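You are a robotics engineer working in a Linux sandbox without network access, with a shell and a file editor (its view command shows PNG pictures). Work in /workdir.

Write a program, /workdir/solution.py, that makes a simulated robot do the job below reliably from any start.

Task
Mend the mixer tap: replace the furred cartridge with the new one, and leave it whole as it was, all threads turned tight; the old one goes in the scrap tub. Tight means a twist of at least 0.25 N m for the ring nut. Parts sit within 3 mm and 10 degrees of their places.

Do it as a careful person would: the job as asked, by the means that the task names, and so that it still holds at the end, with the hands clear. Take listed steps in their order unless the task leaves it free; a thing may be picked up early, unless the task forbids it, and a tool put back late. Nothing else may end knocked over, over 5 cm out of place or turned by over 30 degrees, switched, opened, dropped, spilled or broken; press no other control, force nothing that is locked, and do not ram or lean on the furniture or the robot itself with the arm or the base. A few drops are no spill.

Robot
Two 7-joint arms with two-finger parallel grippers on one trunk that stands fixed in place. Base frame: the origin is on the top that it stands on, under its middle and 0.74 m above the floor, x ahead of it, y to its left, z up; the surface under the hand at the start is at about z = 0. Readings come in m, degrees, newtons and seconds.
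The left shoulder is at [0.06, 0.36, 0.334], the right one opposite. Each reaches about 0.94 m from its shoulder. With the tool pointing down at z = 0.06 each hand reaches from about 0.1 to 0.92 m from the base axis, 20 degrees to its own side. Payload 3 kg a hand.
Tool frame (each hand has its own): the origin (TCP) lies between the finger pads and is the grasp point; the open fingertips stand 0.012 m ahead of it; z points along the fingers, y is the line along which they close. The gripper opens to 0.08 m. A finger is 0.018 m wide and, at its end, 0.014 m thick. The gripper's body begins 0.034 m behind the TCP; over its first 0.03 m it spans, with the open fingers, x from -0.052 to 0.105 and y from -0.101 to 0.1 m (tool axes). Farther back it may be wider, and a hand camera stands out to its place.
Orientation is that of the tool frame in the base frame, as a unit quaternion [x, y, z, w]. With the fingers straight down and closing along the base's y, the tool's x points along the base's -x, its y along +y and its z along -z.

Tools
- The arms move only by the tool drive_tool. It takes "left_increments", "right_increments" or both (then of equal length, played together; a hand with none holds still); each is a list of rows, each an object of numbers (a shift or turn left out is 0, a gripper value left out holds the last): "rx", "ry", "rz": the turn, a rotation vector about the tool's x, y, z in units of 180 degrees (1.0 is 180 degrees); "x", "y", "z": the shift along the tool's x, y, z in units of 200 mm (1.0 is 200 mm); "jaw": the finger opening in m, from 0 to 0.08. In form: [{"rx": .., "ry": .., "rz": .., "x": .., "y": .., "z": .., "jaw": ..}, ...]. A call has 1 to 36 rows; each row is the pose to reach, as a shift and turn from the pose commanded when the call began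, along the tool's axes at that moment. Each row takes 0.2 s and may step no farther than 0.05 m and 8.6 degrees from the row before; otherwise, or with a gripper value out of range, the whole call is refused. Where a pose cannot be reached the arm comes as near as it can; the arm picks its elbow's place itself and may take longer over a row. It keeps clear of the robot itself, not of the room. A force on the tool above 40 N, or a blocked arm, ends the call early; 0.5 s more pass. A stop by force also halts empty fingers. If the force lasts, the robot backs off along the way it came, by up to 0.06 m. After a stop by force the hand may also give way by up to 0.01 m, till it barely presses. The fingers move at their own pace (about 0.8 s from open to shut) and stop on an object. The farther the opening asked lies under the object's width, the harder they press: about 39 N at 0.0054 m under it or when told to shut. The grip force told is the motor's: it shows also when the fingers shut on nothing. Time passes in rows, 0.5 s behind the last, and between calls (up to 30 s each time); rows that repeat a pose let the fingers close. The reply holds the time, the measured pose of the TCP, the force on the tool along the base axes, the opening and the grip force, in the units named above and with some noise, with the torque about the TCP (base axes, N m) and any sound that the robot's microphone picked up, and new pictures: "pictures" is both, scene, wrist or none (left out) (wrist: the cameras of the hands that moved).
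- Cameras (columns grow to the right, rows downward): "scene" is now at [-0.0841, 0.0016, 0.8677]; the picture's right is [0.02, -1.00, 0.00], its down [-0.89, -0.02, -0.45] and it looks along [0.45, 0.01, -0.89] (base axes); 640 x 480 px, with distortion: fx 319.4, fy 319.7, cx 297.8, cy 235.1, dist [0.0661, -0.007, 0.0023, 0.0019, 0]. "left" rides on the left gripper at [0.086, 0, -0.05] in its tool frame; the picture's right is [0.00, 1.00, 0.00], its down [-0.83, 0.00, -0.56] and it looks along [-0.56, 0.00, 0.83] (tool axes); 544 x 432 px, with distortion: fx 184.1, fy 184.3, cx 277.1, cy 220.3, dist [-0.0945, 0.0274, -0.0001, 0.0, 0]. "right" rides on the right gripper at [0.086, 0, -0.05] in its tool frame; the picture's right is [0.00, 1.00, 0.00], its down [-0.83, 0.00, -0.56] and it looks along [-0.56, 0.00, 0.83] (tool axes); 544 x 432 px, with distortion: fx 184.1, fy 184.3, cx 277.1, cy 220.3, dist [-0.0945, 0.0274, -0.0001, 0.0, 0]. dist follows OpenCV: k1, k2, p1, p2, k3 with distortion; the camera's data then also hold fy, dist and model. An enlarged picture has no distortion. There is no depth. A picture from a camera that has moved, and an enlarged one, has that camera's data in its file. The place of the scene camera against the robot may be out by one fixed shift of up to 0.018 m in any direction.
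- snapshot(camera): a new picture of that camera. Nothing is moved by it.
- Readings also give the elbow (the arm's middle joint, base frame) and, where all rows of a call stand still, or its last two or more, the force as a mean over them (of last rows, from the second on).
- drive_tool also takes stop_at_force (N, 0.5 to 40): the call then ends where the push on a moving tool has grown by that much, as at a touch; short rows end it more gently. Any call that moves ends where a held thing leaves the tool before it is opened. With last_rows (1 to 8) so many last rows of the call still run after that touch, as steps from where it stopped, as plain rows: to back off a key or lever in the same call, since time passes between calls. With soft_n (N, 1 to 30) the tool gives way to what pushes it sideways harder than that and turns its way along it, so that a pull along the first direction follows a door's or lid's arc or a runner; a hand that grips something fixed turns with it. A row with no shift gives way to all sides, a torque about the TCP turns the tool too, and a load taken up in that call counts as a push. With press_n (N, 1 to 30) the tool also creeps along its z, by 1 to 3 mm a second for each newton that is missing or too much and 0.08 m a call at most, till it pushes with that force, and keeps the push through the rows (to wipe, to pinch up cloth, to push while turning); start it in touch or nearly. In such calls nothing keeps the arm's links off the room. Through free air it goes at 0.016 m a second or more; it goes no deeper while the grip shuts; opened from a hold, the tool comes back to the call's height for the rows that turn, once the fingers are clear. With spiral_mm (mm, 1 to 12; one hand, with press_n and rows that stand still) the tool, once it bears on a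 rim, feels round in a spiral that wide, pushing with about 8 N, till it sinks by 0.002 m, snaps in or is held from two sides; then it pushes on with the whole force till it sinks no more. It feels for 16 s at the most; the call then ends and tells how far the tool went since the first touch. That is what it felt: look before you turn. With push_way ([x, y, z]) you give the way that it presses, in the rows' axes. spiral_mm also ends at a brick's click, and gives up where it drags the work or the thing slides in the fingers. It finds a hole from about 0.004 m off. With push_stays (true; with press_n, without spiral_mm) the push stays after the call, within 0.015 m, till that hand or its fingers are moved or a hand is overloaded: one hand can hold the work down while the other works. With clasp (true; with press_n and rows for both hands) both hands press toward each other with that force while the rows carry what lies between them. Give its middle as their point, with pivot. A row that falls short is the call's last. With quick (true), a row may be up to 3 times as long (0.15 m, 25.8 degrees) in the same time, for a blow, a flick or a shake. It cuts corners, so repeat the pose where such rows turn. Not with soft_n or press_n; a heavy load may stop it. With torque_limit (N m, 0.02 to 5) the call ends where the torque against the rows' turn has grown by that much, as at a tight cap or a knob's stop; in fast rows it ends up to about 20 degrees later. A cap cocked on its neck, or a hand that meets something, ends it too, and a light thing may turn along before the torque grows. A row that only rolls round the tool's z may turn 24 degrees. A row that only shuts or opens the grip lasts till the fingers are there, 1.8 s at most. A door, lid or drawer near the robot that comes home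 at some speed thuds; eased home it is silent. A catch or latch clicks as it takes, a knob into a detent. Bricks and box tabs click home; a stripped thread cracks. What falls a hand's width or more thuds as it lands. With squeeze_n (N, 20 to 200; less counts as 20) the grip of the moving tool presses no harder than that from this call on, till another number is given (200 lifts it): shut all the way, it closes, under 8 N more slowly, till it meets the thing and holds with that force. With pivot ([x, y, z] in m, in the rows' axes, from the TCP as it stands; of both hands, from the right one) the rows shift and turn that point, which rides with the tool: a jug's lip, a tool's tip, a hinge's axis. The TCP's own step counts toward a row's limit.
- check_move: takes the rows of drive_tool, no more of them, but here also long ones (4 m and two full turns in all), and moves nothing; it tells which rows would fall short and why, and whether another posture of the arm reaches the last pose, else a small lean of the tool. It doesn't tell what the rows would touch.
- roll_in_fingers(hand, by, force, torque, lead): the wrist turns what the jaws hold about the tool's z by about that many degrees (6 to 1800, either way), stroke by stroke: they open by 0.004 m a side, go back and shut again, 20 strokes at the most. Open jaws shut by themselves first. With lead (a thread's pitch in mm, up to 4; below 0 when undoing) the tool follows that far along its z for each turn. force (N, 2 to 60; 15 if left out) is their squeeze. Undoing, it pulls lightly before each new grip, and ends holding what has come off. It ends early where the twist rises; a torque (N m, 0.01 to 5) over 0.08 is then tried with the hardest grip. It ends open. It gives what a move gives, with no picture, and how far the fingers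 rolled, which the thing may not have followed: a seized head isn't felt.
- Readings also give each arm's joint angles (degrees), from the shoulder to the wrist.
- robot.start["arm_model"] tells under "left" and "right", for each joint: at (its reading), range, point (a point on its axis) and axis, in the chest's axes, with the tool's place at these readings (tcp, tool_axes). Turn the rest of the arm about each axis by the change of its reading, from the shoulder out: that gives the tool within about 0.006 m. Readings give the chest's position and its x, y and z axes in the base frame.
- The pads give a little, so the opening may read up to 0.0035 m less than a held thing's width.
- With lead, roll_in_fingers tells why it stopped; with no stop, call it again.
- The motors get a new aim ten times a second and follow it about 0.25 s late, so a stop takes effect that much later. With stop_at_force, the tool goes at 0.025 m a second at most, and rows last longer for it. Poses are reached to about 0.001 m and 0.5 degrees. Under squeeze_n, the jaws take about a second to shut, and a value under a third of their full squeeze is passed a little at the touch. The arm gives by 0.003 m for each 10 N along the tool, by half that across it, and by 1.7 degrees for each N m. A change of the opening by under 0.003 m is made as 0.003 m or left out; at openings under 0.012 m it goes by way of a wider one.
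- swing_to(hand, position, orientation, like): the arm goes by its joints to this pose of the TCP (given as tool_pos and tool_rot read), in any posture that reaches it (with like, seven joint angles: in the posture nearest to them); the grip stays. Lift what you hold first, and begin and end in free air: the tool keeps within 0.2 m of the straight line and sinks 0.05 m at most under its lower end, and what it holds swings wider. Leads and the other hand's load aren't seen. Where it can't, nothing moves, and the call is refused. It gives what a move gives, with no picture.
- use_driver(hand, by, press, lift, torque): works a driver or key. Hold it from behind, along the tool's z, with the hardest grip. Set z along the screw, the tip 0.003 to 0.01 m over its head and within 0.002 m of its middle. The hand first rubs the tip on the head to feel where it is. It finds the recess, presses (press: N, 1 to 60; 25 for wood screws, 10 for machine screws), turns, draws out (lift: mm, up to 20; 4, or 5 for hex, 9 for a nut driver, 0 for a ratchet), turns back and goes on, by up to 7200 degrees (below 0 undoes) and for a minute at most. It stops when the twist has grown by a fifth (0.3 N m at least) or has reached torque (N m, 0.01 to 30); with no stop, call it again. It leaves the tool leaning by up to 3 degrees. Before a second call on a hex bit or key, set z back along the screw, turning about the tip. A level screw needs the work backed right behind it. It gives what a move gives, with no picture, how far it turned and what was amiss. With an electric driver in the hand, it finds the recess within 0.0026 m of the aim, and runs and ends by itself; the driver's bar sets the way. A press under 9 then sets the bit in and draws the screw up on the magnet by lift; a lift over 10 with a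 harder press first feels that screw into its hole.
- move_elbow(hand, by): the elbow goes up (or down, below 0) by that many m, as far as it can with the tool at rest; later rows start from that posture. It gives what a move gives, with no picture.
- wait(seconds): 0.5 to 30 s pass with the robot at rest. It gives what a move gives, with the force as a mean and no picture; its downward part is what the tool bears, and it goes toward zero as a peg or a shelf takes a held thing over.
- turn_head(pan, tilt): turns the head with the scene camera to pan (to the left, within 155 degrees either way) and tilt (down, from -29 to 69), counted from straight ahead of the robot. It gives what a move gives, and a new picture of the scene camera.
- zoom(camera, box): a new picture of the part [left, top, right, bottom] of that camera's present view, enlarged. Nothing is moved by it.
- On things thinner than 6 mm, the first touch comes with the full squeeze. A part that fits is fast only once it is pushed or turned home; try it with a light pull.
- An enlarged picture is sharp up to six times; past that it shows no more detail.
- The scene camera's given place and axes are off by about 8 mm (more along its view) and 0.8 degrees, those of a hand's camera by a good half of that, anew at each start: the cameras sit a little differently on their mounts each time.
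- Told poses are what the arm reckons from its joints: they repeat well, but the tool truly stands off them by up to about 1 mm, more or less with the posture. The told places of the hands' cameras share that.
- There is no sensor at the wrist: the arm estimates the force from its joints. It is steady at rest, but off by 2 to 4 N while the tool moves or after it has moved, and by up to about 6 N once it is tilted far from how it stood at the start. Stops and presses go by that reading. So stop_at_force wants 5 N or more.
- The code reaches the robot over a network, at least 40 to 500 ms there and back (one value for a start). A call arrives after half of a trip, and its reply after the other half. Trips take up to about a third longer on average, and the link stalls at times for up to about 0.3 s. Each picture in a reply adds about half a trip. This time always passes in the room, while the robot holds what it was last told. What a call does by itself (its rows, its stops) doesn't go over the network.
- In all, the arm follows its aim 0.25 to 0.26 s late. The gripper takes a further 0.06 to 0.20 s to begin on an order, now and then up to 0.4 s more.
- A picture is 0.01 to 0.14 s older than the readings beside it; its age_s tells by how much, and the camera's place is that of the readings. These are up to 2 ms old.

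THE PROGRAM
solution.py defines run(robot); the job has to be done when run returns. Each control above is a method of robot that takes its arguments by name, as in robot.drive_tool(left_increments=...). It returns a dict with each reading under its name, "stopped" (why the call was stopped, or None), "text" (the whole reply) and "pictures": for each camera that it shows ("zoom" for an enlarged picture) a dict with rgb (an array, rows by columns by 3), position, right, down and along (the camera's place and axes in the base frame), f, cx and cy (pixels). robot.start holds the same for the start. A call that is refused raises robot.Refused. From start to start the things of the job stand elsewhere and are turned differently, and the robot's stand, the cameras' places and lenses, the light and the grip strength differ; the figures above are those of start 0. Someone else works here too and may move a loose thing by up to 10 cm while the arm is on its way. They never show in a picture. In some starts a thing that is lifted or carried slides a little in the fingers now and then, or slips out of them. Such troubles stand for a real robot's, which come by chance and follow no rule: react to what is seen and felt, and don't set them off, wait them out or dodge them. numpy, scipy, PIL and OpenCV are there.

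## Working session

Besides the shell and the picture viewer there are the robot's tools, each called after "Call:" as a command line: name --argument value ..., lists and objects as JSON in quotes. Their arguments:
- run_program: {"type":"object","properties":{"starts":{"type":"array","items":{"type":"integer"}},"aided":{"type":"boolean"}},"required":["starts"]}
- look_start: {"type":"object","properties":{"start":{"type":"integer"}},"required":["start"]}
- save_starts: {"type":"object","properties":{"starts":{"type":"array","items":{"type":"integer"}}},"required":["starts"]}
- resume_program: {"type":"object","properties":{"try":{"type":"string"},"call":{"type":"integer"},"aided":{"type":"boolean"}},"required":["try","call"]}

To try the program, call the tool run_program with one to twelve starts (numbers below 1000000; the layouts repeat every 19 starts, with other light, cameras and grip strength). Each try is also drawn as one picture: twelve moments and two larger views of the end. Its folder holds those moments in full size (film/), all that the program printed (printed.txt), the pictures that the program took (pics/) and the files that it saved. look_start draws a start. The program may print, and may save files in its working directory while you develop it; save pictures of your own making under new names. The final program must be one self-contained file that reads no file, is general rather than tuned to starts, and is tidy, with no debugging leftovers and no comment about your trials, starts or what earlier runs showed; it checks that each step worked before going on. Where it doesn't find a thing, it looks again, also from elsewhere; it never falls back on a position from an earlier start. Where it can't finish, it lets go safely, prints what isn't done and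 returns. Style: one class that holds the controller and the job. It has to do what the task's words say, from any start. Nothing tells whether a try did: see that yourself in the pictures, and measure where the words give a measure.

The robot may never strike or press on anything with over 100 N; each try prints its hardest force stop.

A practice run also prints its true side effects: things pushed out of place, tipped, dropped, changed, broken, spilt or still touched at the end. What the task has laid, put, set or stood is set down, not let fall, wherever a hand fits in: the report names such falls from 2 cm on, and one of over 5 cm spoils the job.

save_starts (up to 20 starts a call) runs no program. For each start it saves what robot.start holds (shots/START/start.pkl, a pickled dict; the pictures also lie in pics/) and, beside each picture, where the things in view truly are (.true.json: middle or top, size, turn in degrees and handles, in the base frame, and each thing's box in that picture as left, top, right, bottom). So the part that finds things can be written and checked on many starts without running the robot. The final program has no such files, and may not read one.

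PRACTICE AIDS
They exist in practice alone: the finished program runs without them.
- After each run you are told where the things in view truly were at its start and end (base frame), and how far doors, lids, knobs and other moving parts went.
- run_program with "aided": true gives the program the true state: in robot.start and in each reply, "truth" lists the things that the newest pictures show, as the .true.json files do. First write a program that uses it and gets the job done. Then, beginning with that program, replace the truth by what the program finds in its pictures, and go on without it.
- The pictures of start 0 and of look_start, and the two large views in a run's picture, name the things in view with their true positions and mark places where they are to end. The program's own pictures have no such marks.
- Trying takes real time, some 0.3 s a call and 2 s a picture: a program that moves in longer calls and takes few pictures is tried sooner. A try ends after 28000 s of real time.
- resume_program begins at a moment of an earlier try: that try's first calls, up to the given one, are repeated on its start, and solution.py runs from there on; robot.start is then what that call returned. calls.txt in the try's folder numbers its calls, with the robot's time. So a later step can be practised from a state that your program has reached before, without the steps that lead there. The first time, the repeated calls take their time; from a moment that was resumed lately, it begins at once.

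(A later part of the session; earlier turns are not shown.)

```bash
cd /workdir && ls && ls src dev runs | head -150 && wc -l src/*.py
```

```text
dev
pics
runs
shots
solution.py
src
start0
dev:
cal.py
e1.py
e10.py
e11.py
e12.py
e13.py
e2.py
e3.py
e4.py
e5.py
e6.py
e7.py
e8.py
e9.py
ev.sh
lg.py
meas.py
mk.py
mk.sh
mont.py
mounts.pkl
mounts2.pkl
n1.py
n2.py
n3.py
n4.py
p1.py
p2.py
p3.py
p3b.py
p4.py
p5.py
pk.py
plib.py
q.py
sh.sh
sv.py
sv2.py
tri.py
xlib.py

runs:
002_start0
003_start0
004_start0
005_start0
006_start0
007_start0
008_start0
009_start0
010_start0
011_start0
012_start0
013_start0
014_start0
015_start0
015_start1
015_start5
016_start0
017_start0
018_start0
019_start0
020_start0
020_start1
021_start0
021_start1
021_start2
021_start3
022_start1
022_start2
022_start3
023_start2
024_start3
024_start4
024_start5
024_start6
024_start7
024_start8
025_start5
026_start5
027_start5
028_start10
028_start9
029_start9
030_start10
031_start10
032_start1
032_start14
032_start15
032_start16
032_start17
032_start2
032_start4
032_start6
033_start0
033_start1
033_start11
033_start12
033_start13
033_start14
033_start15
033_start17
033_start18
033_start3
033_start5
033_start6
034_start1
036_start1
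036_start10
036_start16
036_start2
036_start4
036_start7
036_start8
036_start9
037_start0
037_start11
037_start12
037_start13
037_start14
037_start15
037_start17
037_start3
037_start5
037_start6

src:
aid1.py
aidlib.py
data.py
dev.py
drop.py
see1.py
see2.py
tap.py
tap_v1.py
v1.py
x1.py
x2.py
x3.py
x4.py
x5.py
   250 src/aid1.py
   245 src/aidlib.py
    47 src/data.py
   105 src/dev.py
    26 src/drop.py
    62 src/see1.py
   187 src/see2.py
  1390 src/tap.py
  1382 src/tap_v1.py
   244 src/v1.py
    33 src/x1.py
    27 src/x2.py
    17 src/x3.py
    16 src/x4.py
    12 src/x5.py
  4043 total
```

```bash
cd /workdir && sed -n 1,420p src/tap.py
```

```text
"""Replaces the cartridge of a mixer tap.

The right arm does the work. Lengths are in m and angles in degrees, save in SHAPES (mm). A place is a 4 x 4 frame;
a part's frame lies in its foot, on its axis, with lug or lever toward -x. A pose of the hand is
[x, y, z, yaw, lean], where lean turns it about the level line along which the fingers close.
"""
from functools import lru_cache

import cv2
import numpy as np
from scipy import ndimage
from scipy.optimize import least_squares
from scipy.spatial import ConvexHull
from scipy.spatial.transform import Rotation


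# ---------------------------------------------------------------- geometry

def frame(position=(0, 0, 0), yaw=0.0, pitch=0.0):
    place = np.eye(4)
    place[:3, :3] = Rotation.from_euler('ZY', [yaw, pitch], degrees=True).as_matrix()
    place[:3, 3] = position
    return place


def nudge(shift, turn):
    place = frame(shift)
    place[:3, :3] = Rotation.from_rotvec(turn).as_matrix()
    return place


def tool_frame(pose):
    return frame(pose[:3], pose[3], 180 + pose[4])


def apply(place, points):
    return np.asarray(points) @ place[:3, :3].T + place[:3, 3]


def within(place, points):
    return (np.asarray(points) - place[:3, 3]) @ place[:3, :3]


def wrap(angle, period=360):
    return (angle + period / 2) % period - period / 2


def yaw_of(place):
    return np.degrees(np.arctan2(-place[0, 1], place[1, 1]))


def tilt_of(place):
    return np.degrees(np.arccos(np.clip(place[2, 2], -1, 1)))


def bearing(position):
    return np.degrees(np.arctan2(position[1] - SHOULDER[1], position[0] - SHOULDER[0]))


def pose_of(place, near=None):
    """The pose of a tool frame, with its yaw wound to the middle of the wrist's range, or to near."""
    yaw = yaw_of(place)
    along = within(frame(yaw=yaw), place[:3, 2])
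    near = bearing(place[:3, 3]) + 58 if near is None else near
    return np.r_[place[:3, 3], near + wrap(yaw - near), np.degrees(np.arctan2(-along[0], -along[2]))]


def raised(pose, by):
    return np.asarray(pose) + [0, 0, by, 0, 0]


def grid(*axes):
    return np.stack(np.meshgrid(*axes, indexing='ij'), -1).reshape(-1, len(axes))


def span(half, step):
    return np.arange(-round(half / step), round(half / step) + 1) * step


def between(start, goals, step, turn):
    """Poses that lead through the goals in even steps."""
    poses = []
    for goal in goals:
        change = np.asarray(goal) - start
        count = max(1, int(np.ceil(max(np.linalg.norm(change[:3]) / step, np.hypot(*change[3:]) / turn) - 1e-6)))
        poses += [start + change * (i + 1) / count for i in range(count)]
        start = poses[-1]
    return poses


def increments(base, poses, jaw=None):
    """Rows for drive_tool that lead from the tool frame base through the poses."""
    rows, last = [], np.zeros(3)
    for pose in poses:
        step = np.linalg.inv(base) @ tool_frame(pose)
        turn = Rotation.from_matrix(step[:3, :3]).as_rotvec() / np.pi
        around = turn - 2 * turn / max(np.linalg.norm(turn), 1e-9)
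        last = min(turn, around, key=lambda option: np.linalg.norm(option - last))
        rows.append(dict(zip(('x', 'y', 'z', 'rx', 'ry', 'rz'), map(float, np.r_[step[:3, 3] / 0.2, last]))))
        if jaw is not None:
            rows[-1]['jaw'] = float(jaw)
    return rows


# ---------------------------------------------------------------- the robot and the things

def lathe(*profile, x=0.0, y=0.0):
    return [(x + r * np.cos(angle), y + r * np.sin(angle), z) for r, z in profile for angle in np.radians(range(0, 360, 10))]


def prism(*profile):
    return [(i * half, j * half, z) for half, z in profile for i in (-1, 1) for j in (-1, 1)]


def slab(half, *profile):
    return [(x, side * half, z) for x, z in profile for side in (-1, 1)]


def cartridge(body, neck):
    return [(body, lathe((17.4, 0), (17.4, 40), (16.7, 41.8))),
            (neck, lathe((12.5, 41.8), (12.5, 56.5), (11.5, 58))),
            (neck, prism((4.5, 58), (4.5, 76.5), (3.5, 79))),
            ('dark', slab(3.5, (-16.5, 31.8), (-20.1, 31.8), (-20.1, 39.5), (-16.5, 39.5)))]


# Each part is a list of convex solids with their tones; a thin solid with no tone is the mouth of a hole.
SHAPES = {
    'old cartridge': cartridge('furred', 'furred'),
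    'new cartridge': cartridge('blue', 'white'),
    'nut': [('brass', lathe((24.3, 0), (24.3, 14.5))),
            (None, lathe((13, 14.5), (13, 14.6))), (None, lathe((20, 0), (20, -0.1)))],
    'dome': [('chrome', lathe((27.8, 0), (27.9, 26.2), (25, 31.1), (15.4, 34))),
             (None, lathe((15.3, 34), (15.3, 34.1))), (None, lathe((26, 0), (26, -0.1)))],
    'ring': [('red', lathe((12.2, 0), (12.2, 10))), (None, lathe((6.65, -0.1), (6.65, 10.1)))],
    'adapter': [('white', prism((7.35, 0.1), (7.35, 11.6))), ('white', prism((7.45, 11.6), (7.45, 13.4), (6.4, 16))),
                (None, prism((4.7, 0.1), (4.7, 0)))],
    'handle': [('chrome', lathe((23, 0), (23, 28), (20, 31))),
               ('chrome', slab(8, (-19, 30), (-19, 21), (-95, 28), (-95, 35))),
               ('red', lathe((2.5, 31), (2.5, 31.1), x=-8, y=4)), ('blue', lathe((2.5, 31), (2.5, 31.1), x=-8, y=-4)),
               (None, prism((8, 0), (8, -0.1)))],
}

# seat: height of the foot on the tap; grip, waist: height over the foot at which it is held, upright and fallen;
# proud: how far over its seat it may first bear; period: the turn after which it looks the same (0: round).
CARTRIDGE = dict(seat=0.0953, height=0.079, width=0.0238, grip=0.058, waist=0.051, proud=0.004, period=360)
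PARTS = {
    'old cartridge': CARTRIDGE,
    'new cartridge': CARTRIDGE,
    'nut': dict(seat=0.1268, height=0.0145, width=0.0480, grip=0.015, waist=0.007, proud=0.010, period=0),
    'dome': dict(seat=0.118, height=0.034, width=0.0548, grip=0.025, waist=0.014, proud=0.006, period=0),
    'ring': dict(seat=0.153, height=0.010, width=0.0240, grip=0.013, waist=0.005, proud=0.003, period=0),
    'adapter': dict(seat=0.163, height=0.016, width=0.0146, grip=0.016, waist=0.008, proud=0.0095, period=90),
    'handle': dict(seat=0.156, height=0.031, width=0.0458, grip=0.020, waist=0.003, proud=0.007, period=360),
}
COVERS = ['nut', 'dome', 'ring', 'adapter', 'handle']

# The other things, as boxes (x from, x to, y from, y to, bottom, top) in their own frames.
FIXTURES = {
    'tap': [(-0.051, 0.051, -0.066, 0.066, 0, 0.036), (-0.014, 0.014, -0.087, 0.087, 0, 0.03),
            (-0.124, 0, -0.015, 0.015, 0.05, 0.097), (-0.028, 0.028, -0.028, 0.028, 0, 0.118),
            (-0.022, 0.022, -0.022, 0.022, 0, 0.135)],
    'tub': [(-0.066, -0.058, -0.066, 0.066, 0, 0.04), (0.058, 0.066, -0.066, 0.066, 0, 0.04),
            (-0.066, 0.066, -0.066, -0.058, 0, 0.04), (-0.066, 0.066, 0.058, 0.066, 0, 0.04)],
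    'leaflet': [(-0.0965 + 0.0134 * i, 0.1, -0.21, 0.21, 0, 0.0265 * (i + 1)) for i in range(10)],
    'wall': [(0, 1, -2, 2, 0, 2)],
}

SHOULDER, LEFT_SHOULDER = np.array([0.06, -0.36]), np.array([0.06, 0.36])
MOUNT = np.array([[0, -0.8268, -0.5625, 0.0862], [1, 0, 0, 0], [0, -0.5625, 0.8268, -0.05], [0, 0, 0, 1]])
FINGERTIPS = np.array([(-0.009, 0, 0.012), (0.009, 0, 0.012)])
HEELS = np.array([(-0.052, 0, -0.0445), (0.105, 0, -0.043)])
BODY = np.r_[grid(span(0.032, 0.016), np.linspace(-0.101, 0.101, 15), [-0.034]),
             grid(np.linspace(-0.052, 0.105, 12), span(0.025, 0.025), [-0.034]),
             grid([-0.052, 0.052, 0.105], [-0.04, 0.04], [-0.1]), grid([-0.032, 0.032], [-0.101, 0.101], [-0.1]),
             grid(span(0.065, 0.065), span(0.065, 0.065), [-0.14, -0.22, -0.3])]
FOREARM = np.array([(0.16 * np.cos(angle), 0.16 * np.sin(angle), z)
                    for angle in np.radians(range(110, 251, 20)) for z in (0, 0.08)])

CELL = 0.005
CELLS = grid(0.42 + span(0.38, CELL), span(0.56, CELL), [0]).reshape(153, -1, 3)
OUTLOOKS = [(0.3, -0.22), (0.3, 0.08), (0.44, -0.08), (0.32, 0.26), (0.24, -0.06), (0.5, -0.3), (0.45, 0.24)]

FREE = np.eye(6)
LEVEL = FREE[[0, 1, 5]]
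FAIR, GOOD = 0.42, 0.52


@lru_cache(maxsize=None)
def model(name):
    """A part's planes for each solid, its edge points (point, way, the normals on both sides) and toned points."""
    planes, edges, spots = [], [], []
    chance = np.random.default_rng(0)
    for tone, solid in SHAPES[name]:
        hull = ConvexHull(np.array(solid) / 1000)
        planes.append(np.unique(hull.equations.round(7), axis=0))
        normals, triangles = hull.equations[:, :3], hull.points[hull.simplices]
        for (one, corner), other in np.ndenumerate(hull.neighbors):
            if other > one and normals[one] @ normals[other] < 0.9999:
                start, end = np.delete(triangles[one], corner, 0)
                length = np.linalg.norm(end - start)
                count = int(length / 0.0015 + chance.random())
                edges += [(start + (end - start) * (i + 0.5) / count, (end - start) / length, normals[one], normals[other])
                          for i in range(count)]
        if tone:
            area = np.linalg.norm(np.cross(triangles[:, 1] - triangles[:, 0], triangles[:, 2] - triangles[:, 0]), axis=1)
            picked = triangles[chance.choice(len(area), 100, p=area / area.sum())]
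            spots.append((tone, (chance.dirichlet([1, 1, 1], 100)[..., None] * picked).sum(1)))
    return planes, np.array(edges), spots


@lru_cache(maxsize=None)
def outline(name):
    """Points that trace a part's outside."""
    solids = [np.array(solid) / 1000 for tone, solid in SHAPES[name] if tone]
    return np.concatenate([solid[::3] if len(solid) > 30 else np.linspace(solid, solid[::-1], 4).reshape(-1, 3)
                           for solid in solids])


def centre_of(name, place):
    return apply(place, (0, 0, PARTS[name]['height'] / 2))


def turned(name, place, turn):
    """The place turned about the part's centre by a rotation vector in degrees."""
    centre = centre_of(name, place)
    return nudge(centre, np.radians(turn)) @ frame(-centre) @ place


def box_round(name, place):
    """An upright box round a part, and its frame."""
    points = apply(place, outline(name))
    middle, sides, yaw = cv2.minAreaRect((points[:, :2] * 1000).astype(np.float32))
    x, y = np.array(sides) / 2000
    return frame(np.r_[middle, 0] / 1000, yaw), (-x, x, -y, y, points[:, 2].min(), points[:, 2].max())


def rests(name, point):
    """The places in which a part can lie still on a level top at a point, grouped by attitude."""
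    attitudes = [(0, 0), (90, 0)] if PARTS[name] is CARTRIDGE or name == 'ring' else [(0, 0), (180, 0), (90, 0)]
    if name == 'handle':
        attitudes = [(0, 0), (178, 0), (90, 99), (90, -99)]
    groups = []
    for pitch, spin in attitudes:
        yaws = range(0, 360 if pitch == 90 else PARTS[name]['period'] or 1, 6 if name == 'handle' else 10)
        places = [frame(yaw=yaw, pitch=pitch) @ frame(yaw=spin) for yaw in yaws]
        lowest = apply(places[0], outline(name))[:, 2].min()
        groups.append([frame(point - np.r_[centre_of(name, place)[:2], lowest]) @ place for place in places])
    return groups


def landing(name, grasp):
    """How to set a held part down as nearly upright as the hand can lean: the hand's lean and height over the top,
    and the quarter turns that the part then still lacks. The old cartridge is laid as it comes."""
    upright = np.degrees(np.arctan2(grasp[0, 2], -grasp[2, 2]))
    choices = sorted(range(-2, 3), key=lambda turns: abs(wrap(upright - 90 * turns)))
    for turns in choices if name == 'old cartridge' else sorted(choices, key=abs):
        wanted = wrap(upright - 90 * turns)
        for lean in wanted - np.sign(wanted) * np.arange(0, 16, 3):
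            hand = tool_frame([0, 0, 0, 0, lean])
            lowest = apply(hand, np.r_[apply(grasp, outline(name)), FINGERTIPS])[:, 2].min()
            if -33 < lean < 72 and apply(hand, HEELS)[:, 2].min() > lowest + 0.002:
                return lean, -lowest, abs(turns)
    return 0.0, -apply(tool_frame(np.zeros(5)), np.r_[apply(grasp, outline(name)), FINGERTIPS])[:, 2].min(), 2


def at_ease(pose):
    """Whether the wrist is within its turn and not cramped against the shoulder."""
    wrist = apply(tool_frame(pose), (0, 0, -0.21))
    return -86 < pose[3] - bearing(pose) < 200 and np.linalg.norm(wrist[:2] - SHOULDER) > 0.29


# ---------------------------------------------------------------- pictures

def as_picture(shot, camera=None):
    if camera is None:
        camera = frame(shot['position'])
        camera[:3, :3] = np.array([shot['right'], shot['down'], shot['along']]).T
    return dict(rgb=shot['rgb'], camera=camera, focal=np.array([shot['f'], shot.get('fy', shot['f'])]),
                middle=np.array([shot['cx'], shot['cy']]), dist=shot.get('dist'))


def project(picture, points):
    seen = within(picture['camera'], points)
    flat = seen[..., :2] / np.maximum(seen[..., 2:], 1e-3)
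    if picture['dist'] is not None:
        square = np.minimum((flat ** 2).sum(-1, keepdims=True), 4)
        flat = flat * (1 + picture['dist'][0] * square + picture['dist'][1] * square ** 2)
    return flat * picture['focal'] + picture['middle']


def scale_at(picture, place):
    """Pixels per m at a place."""
    return picture['focal'][0] / max(within(picture['camera'], place[:3, 3])[2], 0.03)


def sample(image, pixels):
    """The image's values at the pixels; zero outside it."""
    flat = pixels.reshape(-1, 2).clip(-9, 9999).astype(np.float32)
    values = cv2.remap(image, np.pad(flat, ((0, 1024 - len(flat) % 1024), (0, 0))).reshape(-1, 1024, 2), None, cv2.INTER_LINEAR)
    return values.reshape(-1, *image.shape[2:])[:len(flat)].reshape(pixels.shape[:-1] + image.shape[2:])


def ramp(value, zero, one):
    return np.clip((value - zero) / (one - zero), 0, 1).astype(np.float32)


def light_of(picture):
    return np.log(cv2.GaussianBlur(picture['rgb'].astype(np.float32), (0, 0), 0.8) + 8)


def table_colour(picture):
    seen = sample(light_of(picture), project(picture, grid(np.arange(0.12, 0.42, 0.01), span(0.3, 0.01), [0])))
    return np.median(seen[seen[:, 0] > 0], 0)


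def tones(picture):
    """How well each pixel fits each tone, judged against the table's colour, which takes out the camera's cast."""
    if 'tones' not in picture:
        red, green, blue = np.moveaxis(light_of(picture) - picture['table'], -1, 0)
        warm, cool = red - green, blue - red
        neutral = ramp(cool, 0.04, 0.09) * ramp(cool, 0.4, 0.3)
        grain = cv2.blur(abs(green - cv2.GaussianBlur(green, (0, 0), 2)), (3, 3))
        picture['tones'] = dict(
            table=ramp(abs(cool), 0.09, 0.04),
            bare=ramp(abs(cool), 0.11, 0.06) * ramp(abs(warm), 0.09, 0.05) * ramp(green, -1.1, -0.8) * ramp(grain, 0.05, 0.025),
            wood=ramp(warm, 0.06, 0.14) * ramp(green - blue, 0.02, 0.08) * ramp(warm, 0.5, 0.35),
            grey=ramp(cool, 0.09, 0.15) * ramp(cool, 0.4, 0.3) * ramp(green, -0.05, -0.25),
            pale=ramp(cool, 0.04, 0.09),
            blue=ramp(cool, 0.25, 0.45),
            red=ramp(warm, 0.35, 0.55),
            dark=ramp(green, -0.5, -0.8),
            brass=ramp(cool, -0.4, -0.6) * ramp(warm, 0.45, 0.3),
            white=ramp(cool - 0.15 * green.clip(None, 0), 0.04, 0.09) * ramp(cool, 0.4, 0.3) * ramp(green, -0.7, -0.45),
            chrome=np.maximum(neutral, 0.4 * ramp(abs(cool), 0.1, 0.05)),
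            furred=ramp(abs(cool), 0.35, 0.25) * ramp(green, -1, -0.7))
    return picture['tones']


def template(name):
    """Where a large thing shows which tone: (tone, points, weight)."""
    def rim(x, y, z):
        return np.r_[grid([-x, x], span(y, y / 4), [z]), grid(span(x, x / 4), [-y, y], [z])]

    def page(ups, acrosses):
        return np.array([(-0.0965 + 0.134 * up, across, 0.265 * up) for up in ups for across in acrosses])

    if name == 'tub':
        return [('grey', rim(0.057, 0.057, 0.035), 0.4), ('grey', rim(0.035, 0.035, 0.02), 0.3), ('table', rim(0.082, 0.082, 0.02), 0.3)]
    if name == 'tap':
        return [('wood', rim(0.043, 0.058, 0.035), 0.5), ('wood', rim(0.03, 0.045, 0.035), 0.3), ('table', rim(0.068, 0.083, 0.02), 0.3)]
    ups = np.linspace(0.1, 0.6, 8)
    return [('pale', np.r_[page([0.03], span(0.2, 0.02)), page(ups, [-0.2, 0.2])], 0.4),
            ('table', np.r_[grid([-0.105], span(0.2, 0.02), [0]), page(ups, [-0.22, 0.22])], 0.4),
            ('pale', page(np.linspace(0.1, 0.9, 6), np.linspace(-0.16, 0.16, 6)), 0.24)]


def spot(picture, name, centre, reach):
    """The best score and place of a large thing's template within reach of a centre."""
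    place = frame(centre)
    coarse = (span(reach[0], 0.012), span(reach[1], 0.012), span(45, 5 if name == 'leaflet' else 15))
    for xs, ys, yaws in (coarse, (span(0.021, 0.003), span(0.021, 0.003), span(9, 1.5))):
        centres, yaws = grid(xs, ys, [0]) + place[:3, 3], yaws + yaw_of(place)
        scores = np.array([sum(weight * sample(tones(picture)[tone], project(picture, centres[:, None] + apply(frame(yaw=yaw), points))).mean(1)
                               for tone, points, weight in template(name)) for yaw in yaws])
        turn, shift = np.unravel_index(scores.argmax(), scores.shape)
        place = frame(centres[shift], yaws[turn])
    return scores.max(), place


def in_sight(picture, name, place, points):
    """Which points of a part, given in its frame, are neither behind a solid of it nor sunk in the tap."""
    eye = within(place, picture['camera'][:3, 3])
    x, y, z = within(picture['tap'], apply(place, points)).T
    clear = (np.hypot(x, y) > 0.0215) | (z > 0.134)
    for planes in model(name)[0]:
        slope = (eye - points) @ planes[:, :3].T + 1e-12
        cross = -(points @ planes[:, :3].T + planes[:, 3] + 0.00003) / slope
        clear &= np.where(slope < 0, cross, 0).max(1).clip(0) > np.where(slope > 0, cross, 1).min(1)
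    return clear


def contours(picture, name, place):
    """The edge points that a part would show, their pixels and their normals in the picture."""
    eye = within(place, picture['camera'][:3, 3])
    points, ways, one, other = model(name)[1].transpose(1, 0, 2)
    facing = [((eye - points) * normal).sum(1) > 0 for normal in (one, other)]
    shown = (facing[0] != facing[1]) | (facing[0] & ((one * other).sum(1) < 0.93))
    shown[shown] = in_sight(picture, name, place, points[shown])
    pixels = project(picture, apply(place, points[shown]))
    along = project(picture, apply(place, points[shown] + 0.0002 * ways[shown])) - pixels
    return apply(place, points[shown]), pixels, along[:, ::-1] * [1, -1] / (np.linalg.norm(along, axis=1, keepdims=True) + 1e-9)


def edginess(picture, blur, pixels, normals):
    """1 where the picture, blurred by so many pixels, has an edge with that normal; -1 where it has one across it."""
    blur = max(0.9, round(blur, 1))
    if blur not in picture:
        light = cv2.GaussianBlur(np.log(picture['rgb'].astype(np.float32) + 20), (0, 0), blur)
        light += 1.5 * (light - light.mean(2, keepdims=True))
        dx, dy = (cv2.Sobel(light, -1, *order, scale=blur / 8) for order in ((1, 0), (0, 1)))
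        xx, xy, yy = (dx * dx).sum(2), (dx * dy).sum(2), (dy * dy).sum(2)
        strongest = cv2.dilate(xx + yy, np.ones((2 * int(1.5 * blur) + 1,) * 2, np.uint8))
        picture[blur] = np.dstack([xx - yy, 2 * xy]) / (strongest + 0.025 ** 2)[..., None]
    x, y = normals.T
    return (sample(picture[blur], pixels) * np.c_[x * x - y * y, 2 * x * y]).sum(-1)


def tone_fit(picture, name, place, shifts=np.zeros((1, 3))):
    """How well the picture has a part's tones at a place, for each shift of it."""
    fits = {}
    for tone, points in model(name)[2]:
        points = apply(place, points[in_sight(picture, name, place, points)][:30])
        seen = sample(tones(picture)[tone], project(picture, points + shifts[:, None]))
        fits.setdefault(tone, []).append((seen.sum(1) + 1.5) / (len(points) + 3))
    return np.mean([np.mean(fit, 0) for fit in fits.values()], 0)


def edge_fit(picture, name, place):
    """The edge points that a part would show, their pixels, and how well the picture has an edge at each."""
    scale = scale_at(picture, place)
```

```bash
cd /workdir && sed -n 420,800p src/tap.py
```

```text
    scale = scale_at(picture, place)
    points, pixels, normals = contours(picture, name, place)
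    offsets = span(1, 1 / 3)[:, None, None] * max(0.0004 * scale, 1)
    return points, pixels, edginess(picture, 0.0002 * scale, pixels + offsets * normals, normals).max(0).clip(0)


def lug_fit(picture, name, place):
    points, _, edges = edge_fit(picture, name, place)
    on_lug = within(place, points)[:, 0] < -0.0178
    return edges[on_lug].sum() / (on_lug.sum() + 3)


def quality(pictures, name, place):
    """How well the pictures show a part at a place, from 0 to about 1."""
    scores = []
    for picture in pictures:
        _, pixels, edges = edge_fit(picture, name, place)
        framed = ((pixels > 0) & (pixels < picture['rgb'].shape[1::-1])).all(1).sum()
        scores.append(edges.sum() / max(framed, 0.6 * len(pixels), 1) * 0.6 * (1 + min(tone_fit(picture, name, place)[0], 0.9)))
    return np.mean(scores)


def refine(pictures, name, place, freedoms):
    """Draws a part's edges onto those of the pictures along the freedoms (rows of shift and turn): score, place."""
    offsets = span(1, 1 / 12)
    stiffness = np.diag(np.where(freedoms[:, 3:].any(1), 0.004, 0.1) ** 2)
    for reach in (0.003, 0.002, 0.0012, 0.0007, 0.0007):
        centre, rows = centre_of(name, place), []
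        for picture in pictures:
            scale = scale_at(picture, place)
            points, pixels, normals = contours(picture, name, place)
            profile = edginess(picture, 0.0002 * scale, pixels + offsets[:, None, None] * normals * reach * scale, normals)
            profile *= np.exp(-offsets ** 2 / 2)[:, None]
            moved = np.array([project(picture, points + 1e-5 * (way[:3] + np.cross(way[3:], points - centre))) for way in freedoms])
            slopes = ((moved - pixels) * normals).sum(-1) / (1e-5 * scale)
            rows.append(np.r_[[offsets[profile.argmax(0)] * reach, profile.max(0).clip(0) ** 2], slopes])
        rows = np.hstack(rows)
        found, trust, slopes, step = rows[0], rows[1], rows[2:], np.zeros(len(freedoms))
        for _ in range(6):
            weight = trust / (1 + ((found - step @ slopes) / (0.35 * reach)) ** 2)
            step = np.linalg.solve(slopes * weight @ slopes.T + stiffness, slopes * weight @ found)
        shift, turn = np.split(step @ freedoms, 2)
        if not PARTS[name]['period']:
            turn -= place[:3, 2] * (turn @ place[:3, 2])
        place = frame(shift) @ turned(name, place, np.degrees(turn))
    return quality(pictures, name, place), place


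def search(pictures, name, places, shifts, freedoms, count=4):
    """The best score and place among the places, each tried at all the shifts in the first picture."""
    picture, found = pictures[0], []
    blur = 0.0012 * scale_at(picture, places[0])
    for place in places:
        points, _, normals = contours(picture, name, place)
        some = slice(None, None, len(points) // 90 + 1)
        scores = edginess(picture, blur, project(picture, points[some] + shifts[:, None]), normals[some]).mean(1)
        scores = scores + 0.4 * tone_fit(picture, name, place, shifts)
        for _ in range(3):
            best = scores.argmax()
            found.append((scores[best], frame(shifts[best]) @ place))
            scores[np.linalg.norm(shifts - shifts[best], axis=1) < 0.005] = -9
    found.sort(key=lambda fit: -fit[0])
    return best_of(refine(pictures, name, place, freedoms) for _, place in found[:count])


def best_of(fits, favourite=None):
    """The fit with the best score; a favourite yields only to a clearly better one."""
    best = max(fits, key=lambda fit: fit[0])
    return favourite if favourite and favourite[0] > best[0] - 0.04 else best


def identify(pictures, name, point, reach):
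    """The best score and place of a part that rests, in any attitude, on the top at about a point."""
    shifts = grid(span(reach, 0.003), span(reach, 0.003), [0])
    fit = best_of(search(pictures, name, places, shifts, LEVEL) for places in rests(name, point))
    if PARTS[name] is CARTRIDGE:
        freedoms = np.r_[LEVEL, [np.r_[0, 0, 0, fit[1][:3, 2]]]]
        fits = [refine(pictures, name, fit[1] @ frame(yaw=spin), freedoms) for spin in range(0, 360, 15)]
        fit = max(fits, key=lambda fit: fit[0] + 0.3 * lug_fit(pictures[0], name, fit[1]))
    return fit


# ---------------------------------------------------------------- the job

class TapMender:
    """Strips the tap, swaps the cartridge and builds the tap up again. A step that fails raises RuntimeError."""

    def __init__(self, robot):
        self.robot = robot
        self.now = dict(robot.start)
        self.aim = self.at = None       # the commanded tool frame and pose
        self.mount = MOUNT              # the hand camera in the tool frame
        self.lens = self.table = None   # a plain picture of the hand camera, and the table's colour in it
        self.bare = np.zeros(CELLS.shape[:2], bool)
        self.where = {}                 # places of the things that stand somewhere
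        self.lost = {}                  # last known points of the parts that are not where they were
        self.on_tap = ['old cartridge'] + COVERS
        self.held = self.grasp = self.grasp_seen = None
        self.taken_at = SHOULDER        # where the held part was taken
        self.snapped = False
        self.resync()

    # ---- readings and motion

    def ask(self, control, **arguments):
        try:
            reply = getattr(self.robot, control)(**arguments)
        except self.robot.Refused as refusal:
            raise RuntimeError(f'{control} was refused: {refusal}') from refusal
        self.now.update({key: value for key, value in reply.items() if key.startswith(('right_', 'left_'))})
        self.snapped |= 'snap' in reply['text'].partition('heard:')[2]
        return reply

    def tool(self, hand='right'):
        return nudge(self.now[hand + '_tool_pos'], Rotation.from_quat(self.now[hand + '_tool_rot']).as_rotvec())

    def resync(self):
        self.aim = self.tool()
        self.at = pose_of(self.aim, bearing(self.aim[:3, 3]) + 14 - self.now['right_joint angles'][6])

    def drive(self, *goals, step=0.03, turn=8.0, rest=0, jaw=None, **how):
        """Moves through the goals; tells whether a stop that was asked for ended the move."""
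        poses = between(self.at, goals, step, turn)
        poses += poses[-1:] * rest
        while poses:
            count = 1
            while count < min(36, len(poses)) and abs(poses[count][3] - self.at[3]) < 165:
                count += 1
            batch, poses = poses[:count], poses[count:]
            reply = self.ask('drive_tool', right_increments=increments(self.aim, batch, jaw), **how)
            short = 'out of reach' in reply['text']
            if "on the row's line" in reply['text']:
                self.at = np.r_[batch[-1][:2], self.tool()[2, 3], batch[-1][3:]]
                self.aim = tool_frame(self.at)
            elif reply['stopped'] or short:
                self.resync()
            else:
                self.at, self.aim = batch[-1], tool_frame(batch[-1])
            self.feel_hold(reply)
            if short or (reply['stopped'] and not how):
                raise RuntimeError('the arm was stopped on its way: ' + (reply['stopped'] or 'out of reach'))
            if reply['stopped']:
                return True
        return False

    def feel_hold(self, reply):
        name = self.held
        if name and ('left the tool' in reply['text'] or self.now['right_gripper_width'] < 0.6 * PARTS[name]['width']):
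            self.held, self.lost[name] = None, self.tool()[:3, 3]
            self.ask('wait', seconds=2)
            self.resync()
            raise RuntimeError(f'the {name} slipped out of the fingers')

    def jaws(self, opening, rest=0):
        self.ask('drive_tool', right_increments=[{'jaw': float(opening)}] * (1 + rest))
        return self.now['right_gripper_width']

    def settle(self):
        """Takes out what the tool still stands off its commanded place."""
        goal = self.at
        for _ in range(3):
            error = self.tool()[:3, 3] - goal[:3]
            if np.linalg.norm(error[:2]) < 0.0004 and abs(error[2]) < 0.001:
                break
            self.aim[:3, 3] += 0.7 * error
            self.drive(goal, rest=1)

    def raise_elbow(self):
        """Brings the elbow back over the line from shoulder to hand, from which turning the hand swings it."""
        if abs(within(frame([*SHOULDER, 0], bearing(self.at)), self.now['right_elbow'])[1]) > 0.07:
            goal = self.at
            reply = self.ask('move_elbow', hand='right', by=0.2)
            self.resync()
            self.feel_hold(reply)
            self.drive(goal)

    def follow(self, way, jaw=None):
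        self.drive(*way[:-1], jaw=jaw)
        self.raise_elbow()
        self.drive(way[-1], rest=1)

    def descend(self, pose, near, force, step):
        """Goes straight down toward a pose till the tool bears; tells whether it got as near as asked."""
        for _ in range(6):
            before = self.tool()[2, 3]
            self.drive(raised(pose, -0.003), step=step, stop_at_force=force)
            if self.tool()[2, 3] - pose[2] < near:
                return True
            if before - self.tool()[2, 3] < 0.0007:
                break
        return False

    def reaches(self, goals):
        poses = between(self.at, goals, 1.0, 60)
        poses = poses[::-(len(poses) // 36 + 1)][::-1]
        return 'every row is in reach' in self.ask('check_move', right_increments=increments(self.aim, poses))['text']

    def park_left(self):
        start = self.tool('left')
        here = np.r_[start[:3, 3], yaw_of(start), 0]
        goal = np.array([0.36, 0.86, max(here[2], 0.48), 60, 0])
        poses = between(here, [np.r_[here[:2], goal[2], here[3:]], goal], 0.04, 8)
        self.ask('drive_tool', left_increments=increments(start, poses))

    # ---- keeping clear

    def boxes(self, skip=()):
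        boxes = []
        for name, place in self.where.items():
            if name not in skip:
                boxes += [(place, box) for box in FIXTURES[name]] if name in FIXTURES else [box_round(name, place)]
        return boxes

    def spacing(self, points, skip=()):
        """How far the points lie beside and over each thing's boxes (below 0: within)."""
        beside, over = [np.ones(points.shape[:-1])], [np.ones(points.shape[:-1])]
        for place, (x0, x1, y0, y1, _, top) in self.boxes(skip):
            x, y, z = np.moveaxis(within(place, points), -1, 0)
            x, y = np.maximum(x0 - x, x - x1), np.maximum(y0 - y, y - y1)
            beside.append(np.hypot(x.clip(0), y.clip(0)) + np.maximum(x, y).clip(None, 0))
            over.append(z - top)
        return np.array(beside), np.array(over)

    def hand_points(self, pose, jaw, laden=False):
        fingers = [(x, side * (jaw / 2 + out), z) for x in (-0.009, 0, 0.009) for side in (-1, 1)
                   for out, z in ((0, 0.012), (0.007, 0.012), (0.014, 0.012), (0.02, -0.005), (0.027, -0.02))]
        load = apply(self.grasp, outline(self.held)) if laden and self.held else np.zeros((0, 3))
        hand = tool_frame(pose)
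        return np.r_[apply(hand, np.r_[fingers, BODY, load]), apply(frame(apply(hand, (0, 0, -0.15)), bearing(pose)), FOREARM)]

    def gap(self, pose, jaw, skip=()):
        """The least distance of the hand from the things."""
        beside, over = self.spacing(self.hand_points(pose, jaw), skip)
        return (np.hypot(beside.clip(0), over.clip(0)) + np.maximum(beside, over).clip(None, 0)).min()

    def route(self, goal, then=()):
        """A way to the goal that passes over all things, or None. A load is carried as low as they allow."""
        for via in ([], [np.r_[0.38, -0.08, self.at[2:4], 0], np.r_[0.38, -0.08, goal[2:4], 0]]):
            way = np.array([self.at, *between(self.at, [*via, goal], 0.03, 8)])
            jaw = self.now['right_gripper_width'] if self.held else 0.08
            points = np.array([self.hand_points(pose, jaw, laden=True) for pose in way])
            beside, over = self.spacing(points)
            lift = np.where(beside < 0.02, 0.012 - over, -1).max((0, 2))
            lift = np.maximum(lift, (0.045 if self.held else 0.09) - points[..., 2].min(1))
            heights = ndimage.maximum_filter1d(way[:, 2] + (lift if self.held else lift.clip(0)), 3)
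            way[:, 2] = np.minimum(np.maximum.accumulate(heights), np.maximum.accumulate(heights[::-1])[::-1])
            if way[:, 2].max() < 0.55 and self.reaches([*way, goal, *then]):
                return [*way, goal]
        return None

    def travel(self, goal, jaw=None):
        way = self.route(goal)
        if way is None:
            raise RuntimeError(f'there is no free way to {np.round(goal[:3], 3)}')
        self.follow(way, jaw)

    def support(self, points):
        """The height of the level top under the points: the tap's block, the tub's floor or the table."""
        on_block = (abs(within(self.where['tap'], points)[..., :2]) < (0.05, 0.065)).all(-1)
        in_tub = (abs(within(self.where['tub'], points)[..., :2]) < 0.058).all(-1)
        return np.where(on_block, 0.035, np.where(in_tub, 0.004, 0.0))

    def table_top(self):
        """Each cell's distance from the edge of the table, as far as that has been seen."""
        patches, count = ndimage.label(ndimage.binary_opening(self.bare, iterations=2))
        top = np.zeros(self.bare.shape, np.uint8)
        if count:
            largest = patches == np.bincount(patches.ravel())[1:].argmax() + 1
            cv2.fillConvexPoly(top, cv2.convexHull(cv2.findNonZero(largest.astype(np.uint8))), 1)
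        return ndimage.distance_transform_edt(top) * CELL

    def place_wall(self):
        """Takes the wall to stand right behind the leaflet, or behind the farthest table top that has been seen."""
        seen = CELLS[self.table_top() > 0][:, 0]
        self.where['wall'] = frame((seen.max(initial=self.where['leaflet'][0, 3] + 0.1), 0, 0))

    # ---- seeing

    def picture(self, shot):
        return dict(as_picture(shot, self.tool() @ self.mount), table=self.table, tool=self.tool(), tap=self.where['tap'])

    def wide(self):
        self.lens = self.ask('snapshot', camera='right')['pictures']['right']
        if self.table is None:
            self.table = table_colour(self.picture(self.lens))
        return self.picture(self.lens)

    def close(self, point, half):
        """An enlarged picture of what lies within half of a point."""
        whole = self.picture(self.lens)
        size = np.array(whole['rgb'].shape[1::-1])
        reach = np.minimum(max(half * scale_at(whole, frame(point)), 36) * size / size[1], size / 2)
        middle = np.clip(project(whole, point), reach, size - reach)
        box = [int(edge) for edge in (*(middle - reach), *(middle + reach))]
        return self.picture(self.ask('zoom', camera='right', box=box)['pictures']['zoom'])

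    def close_up(self, name, place, margin=0.015):
        centre = centre_of(name, place)
        return self.close(centre, min(np.linalg.norm(apply(place, outline(name)) - centre, axis=1).max(), 0.05) + margin)

    def look_down(self, point, height, leans=(0, 15, 30)):
        """Brings the camera over a point; tells whether it could."""
        turns = sorted(range(-60, 181, 30), key=lambda turn: abs(bearing(point) + turn - self.at[3]))
        for rise, lean, turn in grid((0, 0.05, 0.1), leans, turns):
            pose = np.r_[0, 0, 0, bearing(point) + turn, lean]
            pose[:3] = np.r_[point[:2], height + rise] - apply(tool_frame(pose), self.mount[:3, 3])
            way = at_ease(pose) and self.gap(pose, 0.08) > 0.025 and self.route(pose)
            if way:
                self.follow(way, 0.08)
                return True
        return False

    def in_view(self, picture, points):
        """Which points the picture shows, with no known thing, nor the hand, in front of them."""
        eye, (width, height) = picture['camera'][:3, 3], picture['rgb'].shape[1::-1]
        pixels = project(picture, points)
        shown = ((pixels > 8) & (pixels < (width - 8, 0.59 * height))).all(-1) & (np.linalg.norm(points - eye, axis=-1) < 0.6)
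        load = [box_round(self.held, self.tool() @ self.grasp)] if self.held else []
        for place, box in self.boxes(['wall']) + load:
            start, end = within(place, points[shown]), within(place, eye)
            sides = np.reshape(box, (3, 2)).T + [(-0.008, -0.008, -0.008), (0.008, 0.008, 0.002)]
            cross = (sides[:, None] - start) / (end - start + 1e-12)
            shown[shown] = cross.min(0).max(1).clip(0) > cross.max(0).min(1).clip(None, 1)
        return shown

    def watch(self):
        """Looks round from where the hand is: notes the bare table, and the loose things that have been moved."""
        picture = self.wide()
        score, tub = spot(picture, 'tub', self.where['tub'][:3, 3], (0.12, 0.12))
        if score > 0.8:
            self.where['tub'] = tub
        for name in [name for name in PARTS if name in self.where and name not in self.on_tap]:
            points = apply(self.where[name], model(name)[2][0][1])
            if sample(tones(picture)['bare'], project(picture, points)).mean() > 0.75:
                self.lose(name)
        shown = self.in_view(picture, CELLS)
        self.bare[shown] = sample(tones(picture)['bare'], project(picture, CELLS[shown])) > 0.5
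        self.place_wall()
        return picture

    def lose(self, name):
        self.lost[name] = centre_of(name, self.where.pop(name))
        if name in self.on_tap:
            self.on_tap.remove(name)

    def suspects(self, picture, name):
        """The points of a picture at which something unknown lies, the likeliest for the part first."""
        tops = self.support(CELLS)
        points = CELLS + (tops[..., None] + 0.008) * [0, 0, 1]
        seen = {tone: sample(fit, project(picture, points)) for tone, fit in tones(picture).items()}
        odd = 1 - np.select([tops > 0.02, tops > 0], [seen['wood'], seen['grey']], seen['bare'])
        clear_of_robot = np.all([np.linalg.norm(CELLS[..., :2] - foot, axis=-1) > radius
                                 for foot, radius in (((0, 0), 0.09), (SHOULDER, 0.13), (LEFT_SHOULDER, 0.13))], 0)
        odd *= self.in_view(picture, points) & clear_of_robot & (self.table_top() > 0.01)
        size = PARTS[name]['width'] / 3 / CELL
        odd = ndimage.gaussian_filter(odd * (0.15 + seen[SHAPES[name][0][0]]), size)
        peaks = (odd == ndimage.maximum_filter(odd, 9)) & (odd > 0.06)
        points = points[peaks] - [0, 0, 0.008]
        likely = odd[peaks] / (1 + (np.linalg.norm(points[:, :2] - self.lost[name][:2], axis=1) / 0.25) ** 2)
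        return points[np.argsort(-likely)[:4]]

    def inspect(self, name, point, earlier=(), expected=None):
        """Looks down on a point and notes the part's place if it lies there; returns the pictures that show it."""
        if not self.look_down(point, point[2] + PARTS[name]['height'] + 0.13):
            return []
        pictures = [self.close(point + [0, 0, 0.01], 0.1 if name == 'handle' else PARTS[name]['height'] / 2 + 0.04), *earlier]
        fit = None if expected is None else refine(pictures, name, expected, LEVEL)
        needed = FAIR if fit and fit[0] > FAIR else GOOD
        if fit is None or fit[0] < 0.66 or PARTS[name] is CARTRIDGE:
            fit = best_of([identify(pictures, name, point, 0.018)], None if PARTS[name] is CARTRIDGE else fit)
        if len(pictures) > 1:
            fit = best_of([refine(pictures, name, fit[1], FREE)], fit)
        if fit[0] < needed:
            return []
        self.where[name] = fit[1]
        self.lost.pop(name, None)
        return pictures

    def find(self, name):
        """Finds a loose part, first where it was and then from one outlook after the other."""
        if name in self.where:
```

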